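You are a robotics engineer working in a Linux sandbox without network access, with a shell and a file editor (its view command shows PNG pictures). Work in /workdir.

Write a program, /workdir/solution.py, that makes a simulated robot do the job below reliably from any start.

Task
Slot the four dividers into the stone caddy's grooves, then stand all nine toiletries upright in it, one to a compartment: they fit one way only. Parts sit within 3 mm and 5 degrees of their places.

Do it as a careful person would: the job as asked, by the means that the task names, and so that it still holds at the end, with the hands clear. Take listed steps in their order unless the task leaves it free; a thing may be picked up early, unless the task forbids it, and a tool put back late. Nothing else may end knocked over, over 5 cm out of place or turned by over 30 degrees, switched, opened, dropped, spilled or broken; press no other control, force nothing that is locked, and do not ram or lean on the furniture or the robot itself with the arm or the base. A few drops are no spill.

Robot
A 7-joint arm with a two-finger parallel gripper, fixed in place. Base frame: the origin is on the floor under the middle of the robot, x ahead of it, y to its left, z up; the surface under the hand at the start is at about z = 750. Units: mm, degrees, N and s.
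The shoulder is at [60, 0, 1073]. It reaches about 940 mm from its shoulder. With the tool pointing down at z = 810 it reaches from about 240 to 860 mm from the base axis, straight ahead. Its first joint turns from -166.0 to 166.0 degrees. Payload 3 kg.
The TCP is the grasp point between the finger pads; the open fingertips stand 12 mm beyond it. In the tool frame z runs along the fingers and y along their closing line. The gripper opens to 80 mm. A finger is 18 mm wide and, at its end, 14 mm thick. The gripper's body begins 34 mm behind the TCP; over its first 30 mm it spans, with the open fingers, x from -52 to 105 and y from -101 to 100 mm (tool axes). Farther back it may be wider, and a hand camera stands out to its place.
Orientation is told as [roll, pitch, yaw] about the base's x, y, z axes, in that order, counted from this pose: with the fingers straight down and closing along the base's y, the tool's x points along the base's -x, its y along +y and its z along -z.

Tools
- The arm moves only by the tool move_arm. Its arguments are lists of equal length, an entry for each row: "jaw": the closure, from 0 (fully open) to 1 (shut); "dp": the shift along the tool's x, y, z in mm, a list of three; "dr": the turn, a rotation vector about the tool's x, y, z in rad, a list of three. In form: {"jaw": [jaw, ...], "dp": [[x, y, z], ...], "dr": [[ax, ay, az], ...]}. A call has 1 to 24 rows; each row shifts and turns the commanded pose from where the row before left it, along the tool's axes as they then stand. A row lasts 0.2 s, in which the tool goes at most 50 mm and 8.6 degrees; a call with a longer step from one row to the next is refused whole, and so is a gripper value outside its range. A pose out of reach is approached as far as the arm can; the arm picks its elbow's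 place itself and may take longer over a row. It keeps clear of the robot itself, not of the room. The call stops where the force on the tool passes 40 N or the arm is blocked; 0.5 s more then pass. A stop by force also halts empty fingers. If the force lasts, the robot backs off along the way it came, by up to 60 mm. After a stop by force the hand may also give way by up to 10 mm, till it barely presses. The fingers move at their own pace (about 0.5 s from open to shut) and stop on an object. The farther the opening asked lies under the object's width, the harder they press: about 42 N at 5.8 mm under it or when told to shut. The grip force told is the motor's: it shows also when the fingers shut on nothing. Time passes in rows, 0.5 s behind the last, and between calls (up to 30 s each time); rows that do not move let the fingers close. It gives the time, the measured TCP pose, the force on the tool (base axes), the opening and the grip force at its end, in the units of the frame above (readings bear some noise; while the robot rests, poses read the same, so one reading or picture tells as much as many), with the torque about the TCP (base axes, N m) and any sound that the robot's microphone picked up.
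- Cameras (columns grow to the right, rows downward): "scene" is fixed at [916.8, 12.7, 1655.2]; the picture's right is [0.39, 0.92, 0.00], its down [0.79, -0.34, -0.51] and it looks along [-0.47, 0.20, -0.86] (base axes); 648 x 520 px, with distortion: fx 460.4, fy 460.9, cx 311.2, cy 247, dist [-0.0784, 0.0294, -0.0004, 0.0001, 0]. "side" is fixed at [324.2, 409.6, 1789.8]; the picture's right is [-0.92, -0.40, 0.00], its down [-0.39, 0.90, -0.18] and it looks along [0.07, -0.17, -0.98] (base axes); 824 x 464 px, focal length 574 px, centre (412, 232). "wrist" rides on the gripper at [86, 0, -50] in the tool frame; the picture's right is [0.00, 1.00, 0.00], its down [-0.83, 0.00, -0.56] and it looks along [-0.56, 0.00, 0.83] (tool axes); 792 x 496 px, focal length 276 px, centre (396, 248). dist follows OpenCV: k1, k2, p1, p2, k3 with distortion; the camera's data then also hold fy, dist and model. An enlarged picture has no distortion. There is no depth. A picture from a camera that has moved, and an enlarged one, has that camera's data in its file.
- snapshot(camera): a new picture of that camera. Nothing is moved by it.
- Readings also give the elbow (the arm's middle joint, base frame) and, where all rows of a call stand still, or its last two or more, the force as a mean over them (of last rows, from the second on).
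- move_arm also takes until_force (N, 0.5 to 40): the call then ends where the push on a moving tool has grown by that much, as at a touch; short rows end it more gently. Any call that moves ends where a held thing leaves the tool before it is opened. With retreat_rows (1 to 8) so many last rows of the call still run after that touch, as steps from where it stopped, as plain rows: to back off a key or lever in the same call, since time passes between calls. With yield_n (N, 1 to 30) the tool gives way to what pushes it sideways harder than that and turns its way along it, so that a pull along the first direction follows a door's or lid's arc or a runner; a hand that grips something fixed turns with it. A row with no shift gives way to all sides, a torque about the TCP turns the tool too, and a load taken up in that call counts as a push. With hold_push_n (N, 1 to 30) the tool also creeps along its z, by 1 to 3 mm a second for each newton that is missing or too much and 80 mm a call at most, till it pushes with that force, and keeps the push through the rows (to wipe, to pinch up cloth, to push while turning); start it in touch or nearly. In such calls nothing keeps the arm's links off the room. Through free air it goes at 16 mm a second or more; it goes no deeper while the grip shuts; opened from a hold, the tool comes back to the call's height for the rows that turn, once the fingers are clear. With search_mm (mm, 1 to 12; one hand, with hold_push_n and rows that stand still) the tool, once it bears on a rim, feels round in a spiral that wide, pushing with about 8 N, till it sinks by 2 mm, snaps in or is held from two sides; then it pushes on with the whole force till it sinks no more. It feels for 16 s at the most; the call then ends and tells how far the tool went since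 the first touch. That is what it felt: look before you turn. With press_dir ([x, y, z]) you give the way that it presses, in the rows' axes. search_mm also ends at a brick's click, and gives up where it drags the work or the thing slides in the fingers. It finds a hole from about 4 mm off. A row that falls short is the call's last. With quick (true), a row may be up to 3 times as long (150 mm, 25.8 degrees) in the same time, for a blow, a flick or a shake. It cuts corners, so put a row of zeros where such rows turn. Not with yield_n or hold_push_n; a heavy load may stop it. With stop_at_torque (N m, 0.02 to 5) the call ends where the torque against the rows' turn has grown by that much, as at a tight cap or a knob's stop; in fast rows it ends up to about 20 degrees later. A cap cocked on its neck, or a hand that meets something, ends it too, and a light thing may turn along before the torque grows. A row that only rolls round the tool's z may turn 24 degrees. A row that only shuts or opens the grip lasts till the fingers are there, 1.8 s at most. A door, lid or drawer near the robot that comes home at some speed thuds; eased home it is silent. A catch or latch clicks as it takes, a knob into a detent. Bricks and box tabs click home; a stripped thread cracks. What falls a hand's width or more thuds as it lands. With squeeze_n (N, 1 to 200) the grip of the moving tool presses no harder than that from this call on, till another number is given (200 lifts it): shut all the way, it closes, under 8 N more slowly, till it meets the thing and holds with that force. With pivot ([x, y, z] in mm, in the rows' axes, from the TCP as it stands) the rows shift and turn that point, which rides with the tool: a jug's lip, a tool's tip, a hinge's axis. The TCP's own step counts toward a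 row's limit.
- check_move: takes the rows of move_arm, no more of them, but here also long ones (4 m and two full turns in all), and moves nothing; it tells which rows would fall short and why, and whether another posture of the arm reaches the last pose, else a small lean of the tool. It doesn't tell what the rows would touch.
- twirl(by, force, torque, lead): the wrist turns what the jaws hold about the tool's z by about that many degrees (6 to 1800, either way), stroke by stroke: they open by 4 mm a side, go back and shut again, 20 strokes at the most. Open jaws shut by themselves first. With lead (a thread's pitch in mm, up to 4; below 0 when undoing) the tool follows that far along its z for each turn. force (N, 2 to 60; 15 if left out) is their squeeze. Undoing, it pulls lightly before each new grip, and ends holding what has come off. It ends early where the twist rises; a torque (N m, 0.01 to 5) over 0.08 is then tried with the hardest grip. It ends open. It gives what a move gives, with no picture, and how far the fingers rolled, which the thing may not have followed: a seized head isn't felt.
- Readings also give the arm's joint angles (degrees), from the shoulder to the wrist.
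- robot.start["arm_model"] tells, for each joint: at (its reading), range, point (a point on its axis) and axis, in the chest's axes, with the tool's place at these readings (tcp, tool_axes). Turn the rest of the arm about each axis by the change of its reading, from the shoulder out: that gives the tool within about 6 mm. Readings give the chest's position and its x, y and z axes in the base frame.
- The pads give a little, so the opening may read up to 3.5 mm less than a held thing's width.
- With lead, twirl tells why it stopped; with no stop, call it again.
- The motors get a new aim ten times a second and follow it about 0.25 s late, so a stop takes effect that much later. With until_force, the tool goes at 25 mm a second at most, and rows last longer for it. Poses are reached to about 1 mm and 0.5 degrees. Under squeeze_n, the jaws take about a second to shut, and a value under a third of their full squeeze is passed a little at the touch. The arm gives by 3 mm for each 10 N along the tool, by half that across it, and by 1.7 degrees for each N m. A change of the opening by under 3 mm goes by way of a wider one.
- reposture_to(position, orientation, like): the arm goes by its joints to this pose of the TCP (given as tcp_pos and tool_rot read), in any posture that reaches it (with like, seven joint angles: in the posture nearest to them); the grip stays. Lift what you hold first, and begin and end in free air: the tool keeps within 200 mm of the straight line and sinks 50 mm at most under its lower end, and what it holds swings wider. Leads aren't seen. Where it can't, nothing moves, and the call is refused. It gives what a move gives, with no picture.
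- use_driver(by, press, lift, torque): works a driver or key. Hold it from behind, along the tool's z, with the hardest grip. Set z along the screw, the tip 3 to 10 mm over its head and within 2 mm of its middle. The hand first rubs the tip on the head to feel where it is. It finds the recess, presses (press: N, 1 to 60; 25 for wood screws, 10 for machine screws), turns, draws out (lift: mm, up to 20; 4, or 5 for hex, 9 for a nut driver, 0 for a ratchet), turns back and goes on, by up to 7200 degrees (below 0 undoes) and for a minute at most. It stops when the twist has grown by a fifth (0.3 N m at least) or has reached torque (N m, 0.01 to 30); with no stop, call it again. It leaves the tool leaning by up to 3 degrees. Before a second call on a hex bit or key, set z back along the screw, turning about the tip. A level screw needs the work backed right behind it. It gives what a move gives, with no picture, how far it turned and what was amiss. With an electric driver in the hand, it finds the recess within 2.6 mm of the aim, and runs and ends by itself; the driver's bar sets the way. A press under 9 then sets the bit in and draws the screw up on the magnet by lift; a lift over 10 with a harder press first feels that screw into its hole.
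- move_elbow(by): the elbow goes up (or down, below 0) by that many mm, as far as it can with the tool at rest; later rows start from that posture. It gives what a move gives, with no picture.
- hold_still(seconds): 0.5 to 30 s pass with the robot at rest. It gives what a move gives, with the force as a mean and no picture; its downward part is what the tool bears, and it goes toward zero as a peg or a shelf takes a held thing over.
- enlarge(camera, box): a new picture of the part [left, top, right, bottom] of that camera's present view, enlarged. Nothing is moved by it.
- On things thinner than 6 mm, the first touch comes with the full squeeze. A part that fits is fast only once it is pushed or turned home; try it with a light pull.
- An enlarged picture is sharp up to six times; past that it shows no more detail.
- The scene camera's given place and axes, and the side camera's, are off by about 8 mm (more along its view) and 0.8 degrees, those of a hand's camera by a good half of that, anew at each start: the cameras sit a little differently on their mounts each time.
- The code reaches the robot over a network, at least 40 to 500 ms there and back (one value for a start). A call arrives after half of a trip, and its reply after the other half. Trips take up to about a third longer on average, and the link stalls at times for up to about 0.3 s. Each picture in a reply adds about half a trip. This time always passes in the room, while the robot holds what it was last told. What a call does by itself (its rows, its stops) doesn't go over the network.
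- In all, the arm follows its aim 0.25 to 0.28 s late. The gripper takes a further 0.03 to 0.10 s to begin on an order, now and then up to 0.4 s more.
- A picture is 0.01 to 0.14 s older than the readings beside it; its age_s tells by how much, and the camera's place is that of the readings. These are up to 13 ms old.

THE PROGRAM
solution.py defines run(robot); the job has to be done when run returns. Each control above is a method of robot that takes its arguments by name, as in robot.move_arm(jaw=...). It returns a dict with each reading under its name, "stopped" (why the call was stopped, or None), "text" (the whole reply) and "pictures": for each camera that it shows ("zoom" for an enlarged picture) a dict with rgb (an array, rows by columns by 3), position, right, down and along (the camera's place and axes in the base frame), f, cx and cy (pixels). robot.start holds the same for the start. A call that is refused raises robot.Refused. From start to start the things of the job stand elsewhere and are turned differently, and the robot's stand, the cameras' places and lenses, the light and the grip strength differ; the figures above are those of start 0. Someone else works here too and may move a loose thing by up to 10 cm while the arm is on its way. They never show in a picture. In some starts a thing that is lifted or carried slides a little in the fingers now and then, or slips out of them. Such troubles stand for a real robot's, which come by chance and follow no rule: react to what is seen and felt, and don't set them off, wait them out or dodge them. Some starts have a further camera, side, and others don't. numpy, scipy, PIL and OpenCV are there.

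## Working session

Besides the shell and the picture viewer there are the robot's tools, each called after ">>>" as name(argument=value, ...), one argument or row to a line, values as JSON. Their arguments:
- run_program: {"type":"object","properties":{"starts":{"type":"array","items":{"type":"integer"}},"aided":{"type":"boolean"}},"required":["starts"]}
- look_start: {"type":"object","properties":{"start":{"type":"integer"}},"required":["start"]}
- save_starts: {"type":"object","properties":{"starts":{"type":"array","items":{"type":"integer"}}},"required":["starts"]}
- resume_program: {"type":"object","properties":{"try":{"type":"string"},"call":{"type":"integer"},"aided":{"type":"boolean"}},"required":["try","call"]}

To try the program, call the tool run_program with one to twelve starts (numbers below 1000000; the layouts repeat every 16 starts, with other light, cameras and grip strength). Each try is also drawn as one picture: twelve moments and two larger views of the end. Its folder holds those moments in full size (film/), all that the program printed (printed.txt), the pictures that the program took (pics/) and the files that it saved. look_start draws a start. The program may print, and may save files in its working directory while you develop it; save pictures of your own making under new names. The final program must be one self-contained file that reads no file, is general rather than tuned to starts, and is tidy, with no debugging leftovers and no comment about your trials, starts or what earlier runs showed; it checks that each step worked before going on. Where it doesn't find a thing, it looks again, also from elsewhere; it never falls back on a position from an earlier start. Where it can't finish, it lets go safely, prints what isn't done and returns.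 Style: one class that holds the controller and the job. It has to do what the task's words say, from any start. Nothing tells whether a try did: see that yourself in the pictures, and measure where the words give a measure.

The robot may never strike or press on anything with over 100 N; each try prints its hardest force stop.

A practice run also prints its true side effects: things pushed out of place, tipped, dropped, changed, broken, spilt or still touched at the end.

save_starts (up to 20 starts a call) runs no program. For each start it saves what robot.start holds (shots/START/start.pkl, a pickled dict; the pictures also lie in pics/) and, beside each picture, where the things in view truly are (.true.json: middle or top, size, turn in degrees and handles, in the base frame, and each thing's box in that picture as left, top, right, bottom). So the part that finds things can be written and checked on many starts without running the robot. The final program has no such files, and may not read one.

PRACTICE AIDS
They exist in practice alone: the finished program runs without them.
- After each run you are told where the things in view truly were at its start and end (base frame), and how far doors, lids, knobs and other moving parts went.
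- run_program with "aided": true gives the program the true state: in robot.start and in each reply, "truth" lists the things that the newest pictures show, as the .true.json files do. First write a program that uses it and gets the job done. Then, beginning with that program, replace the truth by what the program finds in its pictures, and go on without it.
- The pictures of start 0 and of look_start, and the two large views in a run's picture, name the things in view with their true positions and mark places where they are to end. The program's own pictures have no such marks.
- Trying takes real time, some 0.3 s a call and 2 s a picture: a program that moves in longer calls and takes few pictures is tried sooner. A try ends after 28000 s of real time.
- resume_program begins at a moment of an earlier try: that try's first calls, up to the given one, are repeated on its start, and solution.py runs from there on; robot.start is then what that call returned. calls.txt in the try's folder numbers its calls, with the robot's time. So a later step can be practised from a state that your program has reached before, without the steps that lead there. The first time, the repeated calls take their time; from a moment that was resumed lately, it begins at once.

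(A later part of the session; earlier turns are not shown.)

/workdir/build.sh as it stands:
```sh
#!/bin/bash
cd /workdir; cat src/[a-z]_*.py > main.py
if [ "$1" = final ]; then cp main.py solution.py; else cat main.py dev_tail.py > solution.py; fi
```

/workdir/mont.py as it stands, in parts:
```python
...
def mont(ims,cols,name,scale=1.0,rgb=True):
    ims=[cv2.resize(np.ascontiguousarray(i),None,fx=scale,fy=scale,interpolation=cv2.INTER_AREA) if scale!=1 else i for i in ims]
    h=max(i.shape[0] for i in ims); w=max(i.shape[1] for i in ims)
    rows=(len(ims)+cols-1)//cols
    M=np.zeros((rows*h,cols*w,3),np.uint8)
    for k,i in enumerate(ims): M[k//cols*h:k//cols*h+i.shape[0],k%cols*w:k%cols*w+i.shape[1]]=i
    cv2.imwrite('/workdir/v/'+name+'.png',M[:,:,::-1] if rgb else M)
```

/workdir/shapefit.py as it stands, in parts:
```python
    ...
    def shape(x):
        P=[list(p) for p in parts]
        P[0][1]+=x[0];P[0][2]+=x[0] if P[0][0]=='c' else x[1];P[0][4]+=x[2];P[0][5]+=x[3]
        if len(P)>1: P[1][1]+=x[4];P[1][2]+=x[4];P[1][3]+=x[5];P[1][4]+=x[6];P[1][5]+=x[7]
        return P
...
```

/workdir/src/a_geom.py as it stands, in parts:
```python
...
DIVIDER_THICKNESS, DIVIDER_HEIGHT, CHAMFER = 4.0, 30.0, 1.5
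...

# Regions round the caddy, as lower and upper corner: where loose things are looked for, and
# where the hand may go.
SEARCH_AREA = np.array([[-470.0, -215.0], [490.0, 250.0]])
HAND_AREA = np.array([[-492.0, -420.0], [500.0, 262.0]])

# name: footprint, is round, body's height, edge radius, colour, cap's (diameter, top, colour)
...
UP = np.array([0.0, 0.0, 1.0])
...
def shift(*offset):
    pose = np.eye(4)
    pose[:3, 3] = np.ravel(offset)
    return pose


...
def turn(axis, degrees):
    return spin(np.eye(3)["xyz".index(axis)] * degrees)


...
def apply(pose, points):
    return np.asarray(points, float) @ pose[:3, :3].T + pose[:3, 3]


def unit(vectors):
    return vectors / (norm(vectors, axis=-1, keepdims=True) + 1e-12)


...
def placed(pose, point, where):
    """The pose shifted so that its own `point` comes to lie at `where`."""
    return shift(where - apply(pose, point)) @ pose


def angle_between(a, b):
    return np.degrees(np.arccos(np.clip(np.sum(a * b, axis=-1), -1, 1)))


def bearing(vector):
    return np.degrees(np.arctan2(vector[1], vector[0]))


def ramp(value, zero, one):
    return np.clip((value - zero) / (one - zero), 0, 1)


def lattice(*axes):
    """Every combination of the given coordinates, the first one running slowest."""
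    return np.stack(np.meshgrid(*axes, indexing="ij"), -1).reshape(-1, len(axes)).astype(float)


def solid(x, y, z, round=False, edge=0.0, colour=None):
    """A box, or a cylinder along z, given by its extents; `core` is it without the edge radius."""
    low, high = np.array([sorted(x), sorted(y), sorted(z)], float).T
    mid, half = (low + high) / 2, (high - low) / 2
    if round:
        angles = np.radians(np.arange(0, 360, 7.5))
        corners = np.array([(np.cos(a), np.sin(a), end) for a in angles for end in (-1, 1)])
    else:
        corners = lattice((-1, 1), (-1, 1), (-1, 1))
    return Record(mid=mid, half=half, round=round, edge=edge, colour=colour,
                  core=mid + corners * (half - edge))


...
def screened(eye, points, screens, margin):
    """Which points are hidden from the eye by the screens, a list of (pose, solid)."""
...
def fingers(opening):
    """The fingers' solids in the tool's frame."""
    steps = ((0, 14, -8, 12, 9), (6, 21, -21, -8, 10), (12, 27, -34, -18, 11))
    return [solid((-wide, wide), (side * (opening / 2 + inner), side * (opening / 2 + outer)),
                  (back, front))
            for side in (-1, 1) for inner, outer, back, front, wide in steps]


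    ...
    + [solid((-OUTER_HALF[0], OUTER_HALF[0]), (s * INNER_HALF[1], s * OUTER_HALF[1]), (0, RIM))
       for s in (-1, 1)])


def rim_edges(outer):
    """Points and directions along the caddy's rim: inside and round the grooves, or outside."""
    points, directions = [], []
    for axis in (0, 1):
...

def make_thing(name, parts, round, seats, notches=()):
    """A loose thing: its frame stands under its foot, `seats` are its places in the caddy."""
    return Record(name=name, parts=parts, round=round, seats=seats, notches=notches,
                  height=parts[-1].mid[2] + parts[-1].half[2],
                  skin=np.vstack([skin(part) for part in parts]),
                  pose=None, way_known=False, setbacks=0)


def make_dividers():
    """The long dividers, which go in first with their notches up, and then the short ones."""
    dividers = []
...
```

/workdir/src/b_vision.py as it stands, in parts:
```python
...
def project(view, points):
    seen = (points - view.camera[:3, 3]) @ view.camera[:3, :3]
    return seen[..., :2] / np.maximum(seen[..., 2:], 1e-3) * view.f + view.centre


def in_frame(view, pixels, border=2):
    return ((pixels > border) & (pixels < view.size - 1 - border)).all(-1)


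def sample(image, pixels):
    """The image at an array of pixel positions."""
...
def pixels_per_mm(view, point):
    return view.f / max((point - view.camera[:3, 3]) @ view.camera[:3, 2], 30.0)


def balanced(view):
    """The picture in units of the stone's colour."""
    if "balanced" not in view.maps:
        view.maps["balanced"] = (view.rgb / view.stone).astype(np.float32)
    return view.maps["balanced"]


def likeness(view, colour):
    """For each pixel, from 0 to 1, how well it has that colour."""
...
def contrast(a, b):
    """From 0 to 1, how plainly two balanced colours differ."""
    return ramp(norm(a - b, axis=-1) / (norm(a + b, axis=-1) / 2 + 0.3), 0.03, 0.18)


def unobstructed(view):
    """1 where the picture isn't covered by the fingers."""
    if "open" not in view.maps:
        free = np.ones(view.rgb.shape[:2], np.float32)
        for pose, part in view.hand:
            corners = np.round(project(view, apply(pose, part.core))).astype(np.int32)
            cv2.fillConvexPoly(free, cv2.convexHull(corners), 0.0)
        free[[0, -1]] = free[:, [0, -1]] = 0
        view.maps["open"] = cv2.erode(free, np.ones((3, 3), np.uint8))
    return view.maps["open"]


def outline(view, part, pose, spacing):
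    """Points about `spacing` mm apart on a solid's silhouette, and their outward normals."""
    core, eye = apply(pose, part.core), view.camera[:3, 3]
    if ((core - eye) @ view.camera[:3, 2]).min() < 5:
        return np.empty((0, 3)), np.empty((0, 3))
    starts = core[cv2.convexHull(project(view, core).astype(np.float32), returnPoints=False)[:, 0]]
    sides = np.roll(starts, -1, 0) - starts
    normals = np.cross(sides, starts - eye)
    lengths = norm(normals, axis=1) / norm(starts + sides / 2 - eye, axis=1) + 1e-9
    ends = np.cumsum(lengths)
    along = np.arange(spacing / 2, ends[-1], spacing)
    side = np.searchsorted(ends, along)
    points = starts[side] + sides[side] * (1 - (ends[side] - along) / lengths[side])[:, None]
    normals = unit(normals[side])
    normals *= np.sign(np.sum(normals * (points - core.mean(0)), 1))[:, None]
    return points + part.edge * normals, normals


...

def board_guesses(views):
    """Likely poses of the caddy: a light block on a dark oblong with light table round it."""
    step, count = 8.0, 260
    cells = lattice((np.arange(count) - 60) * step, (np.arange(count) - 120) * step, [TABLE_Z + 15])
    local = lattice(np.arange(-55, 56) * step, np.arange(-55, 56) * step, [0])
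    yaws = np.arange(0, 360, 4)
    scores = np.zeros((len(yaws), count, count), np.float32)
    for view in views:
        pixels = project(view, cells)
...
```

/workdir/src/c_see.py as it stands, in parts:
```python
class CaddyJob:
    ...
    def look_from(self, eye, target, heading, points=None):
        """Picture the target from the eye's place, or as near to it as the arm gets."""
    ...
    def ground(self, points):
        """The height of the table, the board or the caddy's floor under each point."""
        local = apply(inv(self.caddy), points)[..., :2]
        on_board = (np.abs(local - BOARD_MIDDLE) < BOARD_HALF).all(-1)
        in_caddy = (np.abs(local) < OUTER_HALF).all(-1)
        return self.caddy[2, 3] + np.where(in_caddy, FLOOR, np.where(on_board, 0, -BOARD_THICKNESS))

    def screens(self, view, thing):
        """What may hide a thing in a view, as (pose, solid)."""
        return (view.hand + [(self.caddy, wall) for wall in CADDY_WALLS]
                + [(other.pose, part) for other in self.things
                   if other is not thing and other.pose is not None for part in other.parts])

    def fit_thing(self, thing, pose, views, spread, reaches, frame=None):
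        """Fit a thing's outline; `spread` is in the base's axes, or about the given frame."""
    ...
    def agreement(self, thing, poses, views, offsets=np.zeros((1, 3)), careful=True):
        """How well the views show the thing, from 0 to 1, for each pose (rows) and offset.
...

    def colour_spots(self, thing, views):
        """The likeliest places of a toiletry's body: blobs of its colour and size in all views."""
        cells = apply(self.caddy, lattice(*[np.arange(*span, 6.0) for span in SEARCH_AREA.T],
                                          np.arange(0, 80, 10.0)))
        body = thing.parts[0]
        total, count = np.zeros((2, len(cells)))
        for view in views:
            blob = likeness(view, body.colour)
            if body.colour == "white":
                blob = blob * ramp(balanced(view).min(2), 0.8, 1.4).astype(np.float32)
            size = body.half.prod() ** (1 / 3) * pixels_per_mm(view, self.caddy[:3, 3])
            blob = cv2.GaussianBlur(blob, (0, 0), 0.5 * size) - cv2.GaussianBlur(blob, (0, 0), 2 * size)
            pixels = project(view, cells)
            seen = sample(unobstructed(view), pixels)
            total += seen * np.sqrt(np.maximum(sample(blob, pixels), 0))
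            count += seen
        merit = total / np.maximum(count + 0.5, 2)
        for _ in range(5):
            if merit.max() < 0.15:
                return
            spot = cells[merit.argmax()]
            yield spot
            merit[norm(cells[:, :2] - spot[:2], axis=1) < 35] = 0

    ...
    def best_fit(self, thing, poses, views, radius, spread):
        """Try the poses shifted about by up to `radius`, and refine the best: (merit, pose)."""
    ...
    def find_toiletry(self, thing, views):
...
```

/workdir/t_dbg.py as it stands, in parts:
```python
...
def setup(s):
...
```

View /workdir/v/dbg.png

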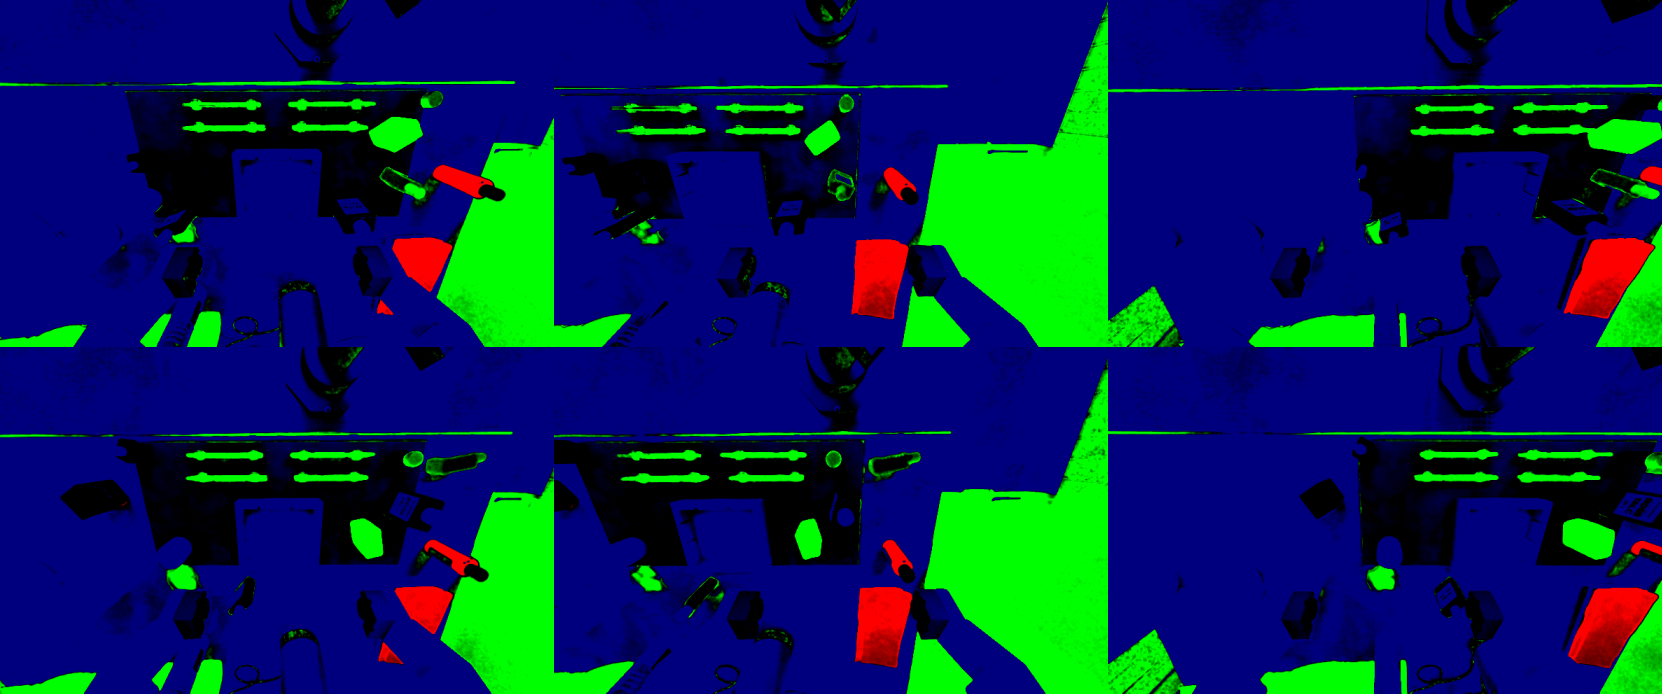

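```bash
cd /workdir && cat > t_lab.py <<'EOF'
from t_dbg import *
ims=[];labs=[]
for s in (0,6,9):
    j,T,V,by=setup(s)
    print([t for t,_ in V])
    if s==0: ims+=[v.rgb.astype(np.uint8) for t,v in V if t=='div']
    W=[v for _,v in V[:3]]
    for th in j.toiletries[:4]:
        if th.name=='lip balm': continue
        j.find_toiletry(th,W); 
        vs=[v for t,v in V if t==th.name or t==th.name.split()[0] or th.name in str(t)]
        pose,sup=j.fit_thing(th,th.pose,vs,(4,4,2,1,1,5),(3,2,1))
        h=th.parts[0].half
        best=[]
        for yaw in range(0,360,90):
            P=pose@turn('z',yaw); hx,hy=(h[0],h[1]) if yaw%180==0 else (h[1],h[0])
            v=max(vs+W,key=lambda v:unit(v.camera[:3,3]-apply(P,(hx,0,h[2])))@P[:3,0]*pixels_per_mm(v,P[:3,3]))
            g=lattice(np.linspace(2*h[2],0,200),np.linspace(-hy,hy,110))
            x=np.sqrt(np.maximum(hx**2-g[:,1]**2,0)) if th.round else np.full(len(g),hx)
            labs.append(sample(v.rgb,project(v,apply(P,np.c_[x,g[:,1],g[:,0]]))).reshape(200,110,3).astype(np.uint8))
mont.mont(ims,2,'div',0.7); mont.mont(labs,12,'labs',1)
EOF
python3 t_lab.py
```

```text
['survey', 'survey', 'survey', 'caddy', 'caddy', 'caddy', 'caddy', 'caddy', 'div', 'div', 'div', 'div', 'cold cream jar', 'cold cream jar', 'cold cream jar', 'lip balm', 'lip balm', 'lip balm', 'soap carton', 'soap carton', 'soap carton', 'cotton bud box', 'cotton bud box', 'cotton bud box', 'nail polish', 'nail polish', 'nail polish', 'scent bottle', 'scent bottle', 'scent bottle', 'rose water bottle', 'rose water bottle', 'rose water bottle', 'talc tin', 'talc tin', 'talc tin', 'hair oil bottle', 'hair oil bottle', 'hair oil bottle']
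['survey', 'survey', 'survey', 'caddy', 'caddy', 'caddy', 'caddy', 'caddy', 'div', 'div', 'div', 'div', 'cold cream jar', 'cold cream jar', 'cold cream jar', 'lip balm', 'lip balm', 'lip balm', 'soap carton', 'soap carton', 'soap carton', 'cotton bud box', 'cotton bud box', 'cotton bud box', 'nail polish', 'nail polish', 'nail polish', 'scent bottle', 'scent bottle', 'scent bottle', 'rose water bottle', 'rose water bottle', 'rose water bottle', 'talc tin', 'talc tin', 'talc tin', 'hair oil bottle', 'hair oil bottle', 'hair oil bottle']
['survey', 'survey', 'survey', 'caddy', 'caddy', 'caddy', 'caddy', 'caddy', 'div', 'div', 'div', 'div', 'cold cream jar', 'cold cream jar', 'cold cream jar', 'lip balm', 'lip balm', 'lip balm', 'soap carton', 'soap carton', 'soap carton', 'cotton bud box', 'cotton bud box', 'cotton bud box', 'nail polish', 'nail polish', 'nail polish', 'scent bottle', 'scent bottle', 'scent bottle', 'rose water bottle', 'rose water bottle', 'rose water bottle', 'talc tin', 'talc tin', 'talc tin', 'hair oil bottle', 'hair oil bottle', 'hair oil bottle']
```

View /workdir/v/div.png

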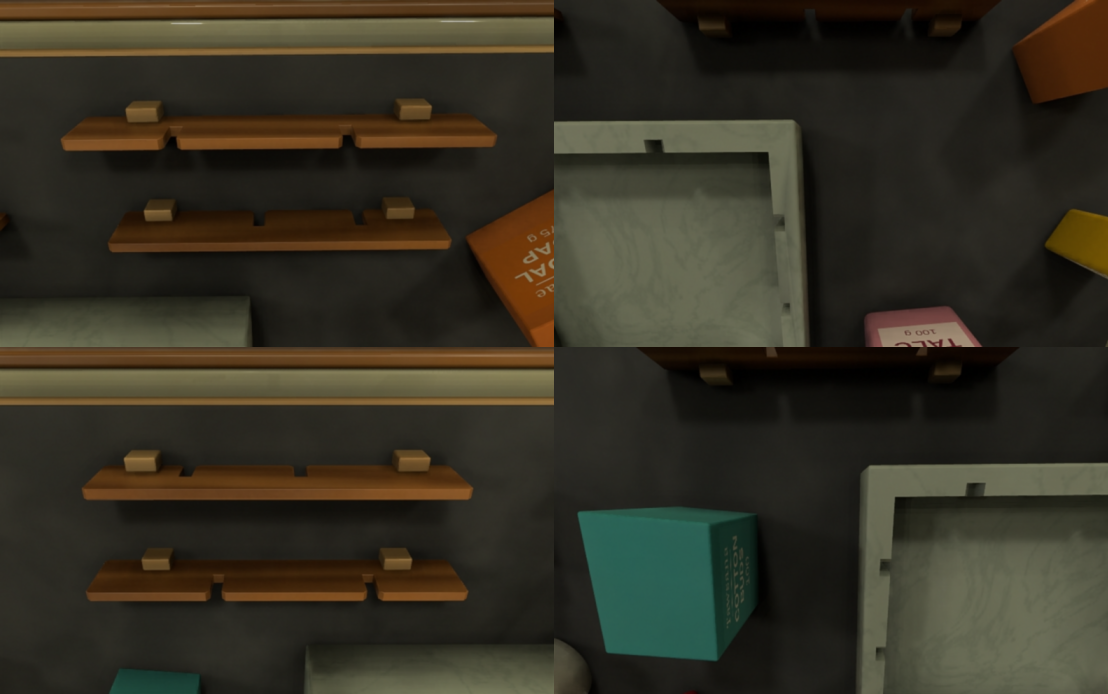

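View /workdir/v/labs.png

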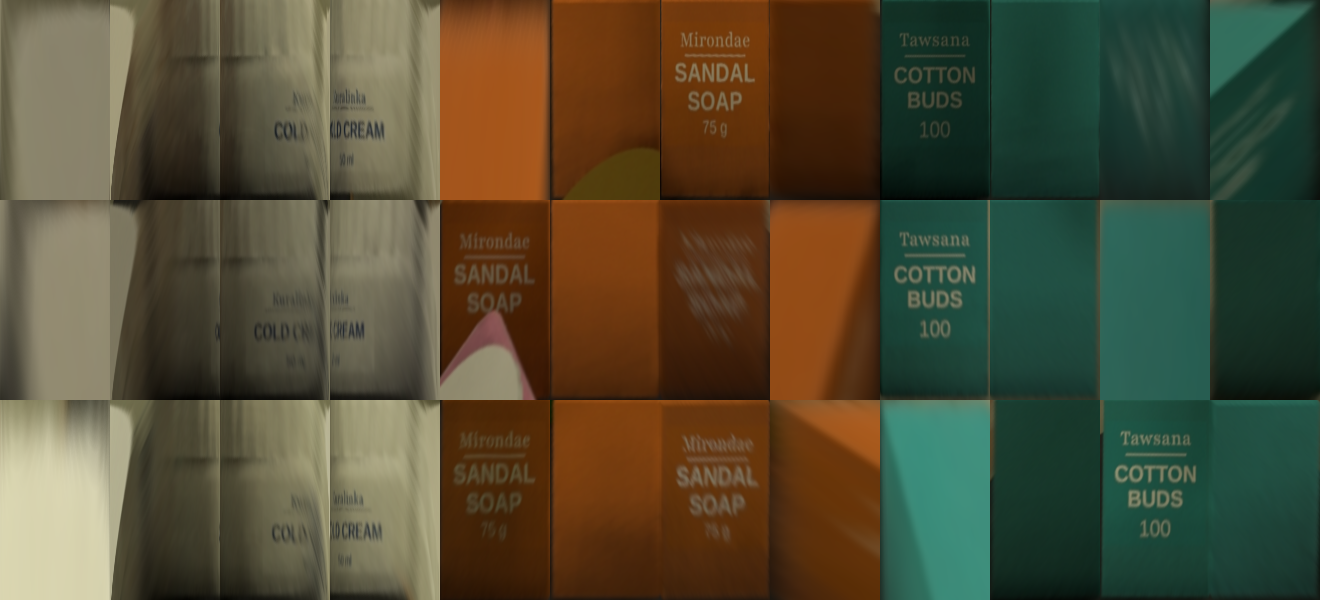

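```bash
cd /workdir && df -h . | tail -1
python3 - <<'EOF'
import re
s=open('src/a_geom.py').read()
s=s.replace('''# Regions round the caddy, as lower and upper corner: where loose things are looked for, and
# where the hand may go.
SEARCH_AREA = np.array([[-470.0, -215.0], [490.0, 250.0]])
HAND_AREA = np.array([[-492.0, -420.0], [500.0, 262.0]])
''','''# Regions round the caddy, as lower and upper corner: where loose things are looked for, where
# they may be set aside, and where the hand may go.
SEARCH_AREA = np.array([[-470.0, -230.0], [490.0, 250.0]])
SPARE_AREA = np.array([[-410.0, -190.0], [420.0, 240.0]])
HAND_AREA = np.array([[-492.0, -420.0], [540.0, 268.0]])
SAFE_HEIGHT = 146.0     # over the board: clears the tallest toiletry, wherever it stands
''')
s=s.replace('''       for s in (-1, 1)])


def rim_edges''','''       for s in (-1, 1)])
# The far corners of the work area, which belong to the crockery and the towel tray.
KEEP_OUT = [solid((383, 700), (90, 400), (-10, 95)), solid((-500, -262), (145, 400), (-10, 22))]


def rim_edges''')
s=s.replace('''def make_thing(name, parts, round, seats, notches=()):
    """A loose thing: its frame stands under its foot, `seats` are its places in the caddy."""
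    return Record(name=name, parts=parts, round=round, seats=seats, notches=notches,
                  height=parts[-1].mid[2] + parts[-1].half[2],
                  skin=np.vstack([skin(part) for part in parts]),
                  pose=None, way_known=False, setbacks=0)
''','''def make_thing(name, parts, round, seats, notches=()):
    """A loose thing: its frame stands under its foot, `seats` are its places in the caddy.

    `pose` is None while it isn't known; `way_known` tells that its ends have been told apart.
    """
    return Record(name=name, parts=parts, round=round, seats=np.array(seats), notches=notches,
                  height=parts[-1].mid[2] + parts[-1].half[2],
                  skin=np.vstack([skin(part) for part in parts]),
                  pose=None, way_known=False, doubted=False)
''')
open('src/a_geom.py','w').write(s)

s=open('src/b_vision.py').read()
a=s.index('def unobstructed(view):'); b=s.index('def outline(view')
s=s[:a]+'''def uncovered(view, screens):
    """1 where the picture isn't covered by the screens, a list of (pose, solid)."""
    free = np.ones(view.rgb.shape[:2], np.float32)
    for pose, part in screens:
        corners = apply(pose, part.mid + (part.core - part.mid) * part.half / (part.half - part.edge))
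        if ((corners - view.camera[:3, 3]) @ view.camera[:3, 2]).min() > 2:
            pixels = np.round(project(view, corners)).astype(np.int32)
            cv2.fillConvexPoly(free, cv2.convexHull(pixels), 0.0)
    free[[0, -1]] = free[:, [0, -1]] = 0
    return cv2.erode(free, np.ones((3, 3), np.uint8))


def unobstructed(view):
    """1 where the picture isn't covered by the fingers."""
    if "open" not in view.maps:
        view.maps["open"] = uncovered(view, view.hand)
    return view.maps["open"]


'''+s[b:]
a=s.index('def board_guesses')
s=s[:a]+'''def notch_marks(view, thing, pose):
    """From 0 to 1, how plainly a view shows a divider's notches where the pose has them."""
    face = np.sign(apply(inv(pose), view.camera[:3, 3])[1]) * DIVIDER_THICKNESS / 2
    marks = []
    for notch in thing.notches:
        points = notch + lattice((-6, -1, 0, 1, 6), [face], np.arange(-5, 6, 2))
        left, *inside, right = sample(balanced(view), project(view, apply(pose, points))).reshape(5, -1, 3)
        marks.append(max(np.minimum(contrast(middle, left), contrast(middle, right)).mean()
                         for middle in inside))
    return np.mean(marks)


def print_on(view, thing, screens):
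    """The area of print that a view shows on a toiletry's sides, and the print's mean height."""
    body, eye = thing.parts[0], view.camera[:3, 3]
    heights = np.arange(0.1, 0.9, 0.5 / thing.height) * thing.height
    if thing.round:
        angles = np.arange(0, 2 * np.pi, 0.5 / body.half[0])
        normals = np.c_[np.cos(angles), np.sin(angles), 0 * angles]
        girth = normals * body.half
    else:
        girth = lattice((-body.half[0], body.half[0]), np.arange(4 - body.half[1], body.half[1] - 4, 0.5), [0])
        normals = np.sign(girth) * (1, 0, 0)
    points = apply(thing.pose, girth + heights[:, None, None] * UP)
    pixels = project(view, points)
    facing = np.sum(unit(eye - points) * (normals @ thing.pose[:3, :3].T), -1) > 0.4
    hidden = screened(eye, points.reshape(-1, 3), screens, 4.0).reshape(facing.shape)
    seen = cv2.erode((facing & ~hidden & in_frame(view, pixels)).astype(np.uint8), np.ones((7, 7), np.uint8))
    light = (40 * np.log(sample(view.rgb, pixels).sum(2) + 30)).clip(0, 255).astype(np.uint8)
    lighter = light.astype(float) - cv2.medianBlur(light, 21)
    ink = seen * ((-lighter if body.colour == "white" else lighter) > 7)
    return ink.sum() / 4, ink.sum(1) @ heights / max(ink.sum(), 1)


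'''+s[a:]
open('src/b_vision.py','w').write(s)

s=open('src/c_see.py').read()
a=s.index('    def colour_spots'); 
s=s[:a]+'''    def best_fit(self, thing, poses, views, offsets, spread):
        """Try the poses with each of the offsets, and refine the best: (merit, pose)."""
        marks = self.agreement(thing, poses, views, offsets, careful=False)[0]
        fits = []
        for row in np.argsort(-marks.max(1))[:3]:
            pose = shift(offsets[marks[row].argmax()]) @ poses[row]
            pose, support = self.fit_thing(thing, pose, views, spread, (5, 4, 3, 2, 1))
            fits.append((self.agreement(thing, [pose], views)[0].item() * support, pose))
        return max(fits, key=lambda fit: fit[0])

    def colour_map(self, thing, views, height, step):
        """Cells at a height over the ground, and how well they all show the thing's colour."""
        axes = [np.arange(*span, step) for span in SEARCH_AREA.T]
        cells = apply(self.caddy, lattice(*axes, [0]))
        cells[:, 2] = self.ground(cells) + height
        total, count = np.zeros((2, len(cells)), np.float32)
        for view in views:
            strength = likeness(view, thing.parts[0].colour)
            if thing.parts[0].colour == "white":
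                strength = strength * ramp(balanced(view).min(2), 0.8, 1.5).astype(np.float32)
            pixels = project(view, cells)
            others = [screen for screen in self.screens(view, thing) if screen[0] is not self.caddy]
            seen = sample(uncovered(view, others), pixels)
            total += seen * sample(strength, pixels)
            count += seen
        return cells, ((total / np.maximum(count, 1.5)) ** 2).reshape(len(axes[0]), -1)

    def likely_poses(self, thing, views):
        """Sets of poses, standing and then lying, at blobs of a toiletry's colour and size."""
        body, step = thing.parts[0], 4.0
        rests = [(np.eye(4), 10 if thing.round else 180)]
        rests += [(turn("x", 90) @ turn("z", roll), 360 if len(thing.parts) > 1 else 180)
                  for roll in ((0,) if thing.round else (0, 90))]
        disc = cv2.getStructuringElement(cv2.MORPH_ELLIPSE, [int(3.2 * norm(body.half[:2]) / step) | 1] * 2)
        maps = []
        for rest, _ in rests:
            cells, blobs = self.colour_map(thing, views, np.abs(rest[2, :3]) @ body.half, step)
            blobs = cv2.morphologyEx(blobs, cv2.MORPH_TOPHAT, disc)
            maps.append((cells, cv2.GaussianBlur(blobs, (0, 0), 0.6 * body.half[:2].mean() / step).ravel()))
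        for _ in range(4):
            for (rest, turns), (cells, merit) in zip(rests, maps):
                spot = cells[merit.argmax()]
                if merit.max() > 0.04:
                    yield [placed(turn("z", yaw) @ rest, body.mid, spot) for yaw in range(0, turns, 10)]
                merit[norm(cells[:, :2] - spot[:2], axis=1) < 30] = 0

    def find_toiletry(self, thing, views):
        best = (0.0, None)
        for count, poses in enumerate(self.likely_poses(thing, views)):
            fit = self.best_fit(thing, poses, views, square(18), (8, 8, 4, 4, 4, 15))
            best = max(best, fit, key=lambda fit: fit[0])
            if best[0] > (0.7 if count < 2 else 0.45):
                break
        if best[0] > 0.33:
            thing.pose = best[1]
            thing.way_known = len(thing.parts) > 1 or abs(thing.pose[2, 2]) > 0.8
        return best[0]

    def wooden_strips(self, views, height, width):
        """Frames at the middle of strips of wood of a divider's length, with x along them."""
        step, sought = 2.0, next(thing for thing in self.dividers if thing.pose is None)
        cells, wood = self.colour_map(sought, views, height, step)
        local = lattice(np.arange(-56, 57) * step, np.arange(-56, 57) * step, [0])
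        merit, way = np.zeros((2, *wood.shape), np.float32)
        for yaw in np.arange(0, 180, 2.0):
            along, across = np.abs(apply(turn("z", -yaw), local)[:, :2].T)
            inside = (along < 68) & (across < width / 2)
            beside = (along < 68) & (np.abs(across - width / 2 - 10) < 2)
            beyond = (np.abs(along - 98) < 12) & (across < width / 2)
            kernel = inside / inside.sum() - beside / beside.sum() - beyond / beyond.sum()
            response = cv2.filter2D(wood, -1, kernel.reshape(113, 113).astype(np.float32))
            way[response > merit] = yaw
            merit = np.maximum(merit, response)
        merit, way = merit.ravel(), way.ravel() + bearing(self.caddy[:3, 0])
        for _ in range(7):
            best = merit.argmax()
            if merit[best] < 0.2:
                return
            strip = shift(cells[best]) @ turn("z", way[best])
            yield strip
            merit[(np.abs(apply(inv(strip), cells)[:, :2]) < (90, width / 2 + 12)).all(1)] = 0

    def find_dividers(self, views):
        """Look closely at each strip of wood, till no divider is missing."""
        if all(thing.pose is not None for thing in self.dividers):
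            return
        for strip in self.wooden_strips(views, DIVIDER_HEIGHT - 1, DIVIDER_THICKNESS):
            self.study_divider(strip @ shift(0, 0, 1 - DIVIDER_HEIGHT), views)
            if all(thing.pose is not None for thing in self.dividers):
                return

    def study_divider(self, guess, views):
        """Tell which of the missing dividers, if any, is near the guess, and which way round."""
        middle = apply(guess, (0, 0, DIVIDER_HEIGHT / 2))
        corners = apply(guess, lattice((-105, 105), (-15, 15), (0, DIVIDER_HEIGHT)))
        side = unit(np.cross(UP, guess[:3, 0]))
        side *= np.sign(side @ (middle - self.shoulder))
        for direction in (side, -side):
            heading = bearing(side) - bearing(middle - self.shoulder)
            close = [self.look_from(middle + 105 * direction + 215 * UP, middle, heading, corners)]
            if self.identify_divider(guess, close, views):
                return

    def identify_divider(self, guess, close, views):
        offsets = lattice(np.arange(-24, 25, 2.0), (-3, 0, 3), [0]) @ guess[:3, :3].T
        readings = []
        for thing in {thing.name: thing for thing in self.dividers if thing.pose is None}.values():
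            pose = self.best_fit(thing, [guess], close, offsets, (4, 4, 1, 1, 1, 3))[1]
            pose, support = self.fit_thing(thing, pose, close + views, (3, 3, 2, 2, 2, 2), (2, 1))
            if support * self.agreement(thing, [pose], close)[0].item() > 0.3:
                for flip in (np.eye(4), turn("x", 180), turn("y", 180), turn("z", 180)):
                    way = pose @ placed(flip, thing.parts[0].mid, thing.parts[0].mid)
                    readings.append((notch_marks(close[0], thing, way), thing, way))
        readings.sort(key=lambda reading: -reading[0])
        if not readings or readings[0][0] < readings[1][0] + 0.2:
            return False
        _, thing, thing.pose = readings[0]
        thing.way_known = True
        return True

    def study_label(self, thing):
        """Tell the top of a carton or jar from its foot: their print is off the middle."""
        middle = apply(thing.pose, thing.parts[0].mid)
        facing = bearing(middle - self.shoulder)
        for heading in (0, -90, 90, -45, 45):
            for side in (1, -1) if heading == 0 else (1,):
                eye = middle + apply(turn("z", facing + heading), (side * 150, 0, 200))
                view = self.look_from(eye, middle, heading, apply(thing.pose, thing.skin))
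                area, height = print_on(view, thing, self.screens(view, thing))
                above = (height / thing.height - 0.5) * (-1 if thing.round else 1)
                if area > (20 if thing.round else 80) and abs(above) > 0.04:
                    if above < 0:
                        thing.pose = thing.pose @ shift(0, 0, thing.height) @ turn("x", 180)
                    thing.way_known = True
                    return
'''
open('src/c_see.py','w').write(s)
s=open('src/a_geom.py').read()
s=s.replace('''def solid(x, y, z''','''def square(radius, step=3.0):
    """Level offsets that fill a square."""
    return lattice(*[np.arange(-radius, radius + 1, step)] * 2, [0])


def solid(x, y, z''')
open('src/a_geom.py','w').write(s)
EOF
./build.sh; cat > t_see2.py <<'EOF'
from t_dbg import *
for s in (0,6,9):
    j,T,V,by=setup(s); W=[v for _,v in V[:3]]
    for th in j.toiletries[::-1]:
        t=time.time(); m=j.find_toiletry(th,W); tr=[x for x in T if x['name']==th.name][0]
        if th.pose is None: print(th.name,'LOST',m); continue
        lab=''
        if len(th.parts)==1:
            vs=[v for t_,v in V if t_==th.name]
            th.pose,_=j.fit_thing(th,th.pose,vs,(4,4,2,1,1,5),(3,2,1))
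            lab=[(round(a),round(h/th.height,2)) for a,h in (print_on(v,th,j.screens(v,th)) for v in vs)]
        print('  %-18s %.2f'%(th.name,m),apply(th.pose,(0,0,th.height/2))-tr['centre'],'tilt %.1f/%d yaw %.1f/%d  %.1fs'%(angle_between(th.pose[:3,2],UP),tr['tilt'],bearing(th.pose[:3,0])%180,tr['yaw']%180,time.time()-t),lab)
    D=[v for t,v in V if t=='div']
    for st in list(j.wooden_strips(W,29,4)):
        loc=apply(inv(j.caddy),st[:3,3]); t=time.time()
        ok=j.identify_divider(st@shift(0,0,-29),[D[0 if loc[0]<0 else 2]],W); print('strip',loc,ok,'%.1f'%(time.time()-t))
    print([None if d.pose is None else np.r_[apply(inv(j.caddy),d.pose[:3,3]),bearing(d.pose[:3,0])-by,d.pose[2,2]].round(1).tolist() for d in j.dividers])
EOF
python3 t_see2.py
```

```text
/dev/vda        252G  1.8G   80G   3% /
  hair oil bottle    0.78 [-0.45  0.27 -0.76] tilt 0.4/0 yaw 174.3/166  0.1s 
  talc tin           0.70 [-0.64  0.43 -0.25] tilt 0.3/0 yaw 139.1/140  0.2s 
  rose water bottle  0.60 [-0.59 -0.1  -0.42] tilt 0.5/0 yaw 158.4/158  0.7s 
  scent bottle       0.63 [-0.8  -0.63 -0.19] tilt 0.4/0 yaw 111.0/110  0.7s 
  nail polish        0.73 [-0.86 -0.02 -0.63] tilt 0.4/0 yaw 136.1/134  0.2s 
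  cotton bud box     0.89 [-0.35  0.78 -0.41] tilt 0.1/0 yaw 129.5/130  0.5s [(402, np.float64(0.6)), (0, np.float64(0.0)), (0, np.float64(0.0))]
  soap carton        0.89 [-0.3   0.27 -0.45] tilt 0.2/0 yaw 79.4/79  0.8s [(0, np.float64(0.0)), (342, np.float64(0.61)), (0, np.float64(0.0))]
  lip balm           0.67 [-2.08  1.74 -2.25] tilt 2.2/0 yaw 176.5/156  0.4s 
  cold cream jar     0.85 [-0.75  0.3  -0.33] tilt 0.3/0 yaw 1.1/135  0.6s [(24, np.float64(0.57)), (105, np.float64(0.38)), (0, np.float64(0.0))]
strip [-102. -122.   29.] True 0.1
strip [  94. -124.   29.] True 0.1
strip [ -96. -164.   29.] True 0.1
strip [  98. -162.   29.] True 0.0
strip [-356. -198.   20.] False 0.0
strip [-190. -198.   20.] False 0.0
strip [ -36. -200.   20.] False 0.0
[[-100.2, -163.8, -0.0, 0.1, 1.0], [99.8, -121.8, -0.3, 180.0, 1.0], [99.8, -163.9, -0.1, 180.0, 1.0], [-100.3, -121.7, -0.2, -0.0, 1.0]]
  hair oil bottle    0.57 [-0.34  0.27 -0.38] tilt 0.4/0 yaw 176.6/81  0.4s 
  talc tin           0.66 [-0.59  0.6   0.7 ] tilt 0.1/0 yaw 29.2/29  0.8s 
  rose water bottle  0.43 [ 0.26  0.12 -0.99] tilt 0.7/0 yaw 5.2/6  2.8s 
  scent bottle       0.45 [-0.74  1.03 -0.55] tilt 90.7/90 yaw 8.6/146  2.7s 
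  nail polish        0.77 [-0.36 -0.32 -0.17] tilt 0.5/0 yaw 105.5/104  0.2s 
  cotton bud box     0.89 [-0.07  0.05 -0.22] tilt 0.1/0 yaw 166.8/167  0.4s [(447, np.float64(0.6)), (398, np.float64(0.62)), (0, np.float64(0.0))]
  soap carton        0.86 [ 0.1  -0.02 -0.42] tilt 0.0/0 yaw 149.9/150  0.4s [(80, np.float64(0.74)), (0, np.float64(0.0)), (0, np.float64(0.0))]
  lip balm           0.74 [-0.22  1.15  0.66] tilt 1.2/0 yaw 179.0/151  0.1s 
  cold cream jar     0.94 [-0.84  0.45 -0.45] tilt 0.1/0 yaw 177.9/111  0.7s [(39, np.float64(0.46)), (57, np.float64(0.37)), (0, np.float64(0.0))]
strip [-102. -122.   29.] True 0.1
strip [  94. -122.   29.] True 0.1
strip [ -94. -162.   29.] True 0.1
strip [ 100. -164.   29.] True 0.0
strip [-368. -200.   20.] False 0.0
strip [   2. -162.   29.] False 0.0
strip [-222. -200.   20.] False 0.0
[[-99.9, -164.1, 0.2, 0.0, 1.0], [100.0, -121.8, 0.3, 179.9, 1.0], [100.1, -164.0, 0.5, 180.0, 1.0], [-99.9, -121.9, -0.0, -0.1, 1.0]]
  hair oil bottle    0.49 [-0.26  1.51 -2.09] tilt 0.4/0 yaw 179.4/73  0.4s 
  talc tin           0.60 [-0.51  0.63 -1.63] tilt 0.3/0 yaw 45.8/46  0.8s 
  rose water bottle  0.65 [ 1.52  0.96 -2.97] tilt 0.5/0 yaw 151.3/152  0.7s 
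  scent bottle       0.68 [-0.65  0.82 -2.12] tilt 0.4/0 yaw 102.3/104  0.7s 
  nail polish        0.40 [-0.25  0.52 -1.66] tilt 0.5/0 yaw 3.3/1  2.6s 
  cotton bud box     0.78 [-0.3  -0.12 -0.86] tilt 0.6/0 yaw 17.0/17  0.4s [(456, np.float64(0.6)), (449, np.float64(0.6)), (0, np.float64(0.0))]
  soap carton        0.91 [ 0.42 -0.01 -1.52] tilt 0.5/0 yaw 138.3/139  0.4s [(0, np.float64(0.0)), (0, np.float64(0.0)), (0, np.float64(0.0))]
  lip balm           0.69 [-0.75  1.89 -3.34] tilt 91.1/90 yaw 38.8/39  0.4s 
  cold cream jar     0.80 [-0.22  0.29 -1.18] tilt 0.3/0 yaw 177.6/129  0.4s [(17, np.float64(0.59)), (71, np.float64(0.38)), (0, np.float64(0.0))]
strip [-102. -122.   29.] True 0.1
strip [ -96. -164.   29.] True 0.1
strip [  94. -124.   29.] True 0.1
strip [  98. -160.   29.] True 0.0
strip [-358. -198.   20.] False 0.0
strip [ -12. -122.   29.] False 0.0
strip [-138. -198.   20.] False 0.0
[[99.9, -121.5, 0.2, 180.0, 1.0], [-99.9, -164.0, 0.4, -0.0, 1.0], [99.9, -163.7, 0.6, 180.0, 1.0], [-99.9, -121.8, 0.2, 0.0, 1.0]]
```

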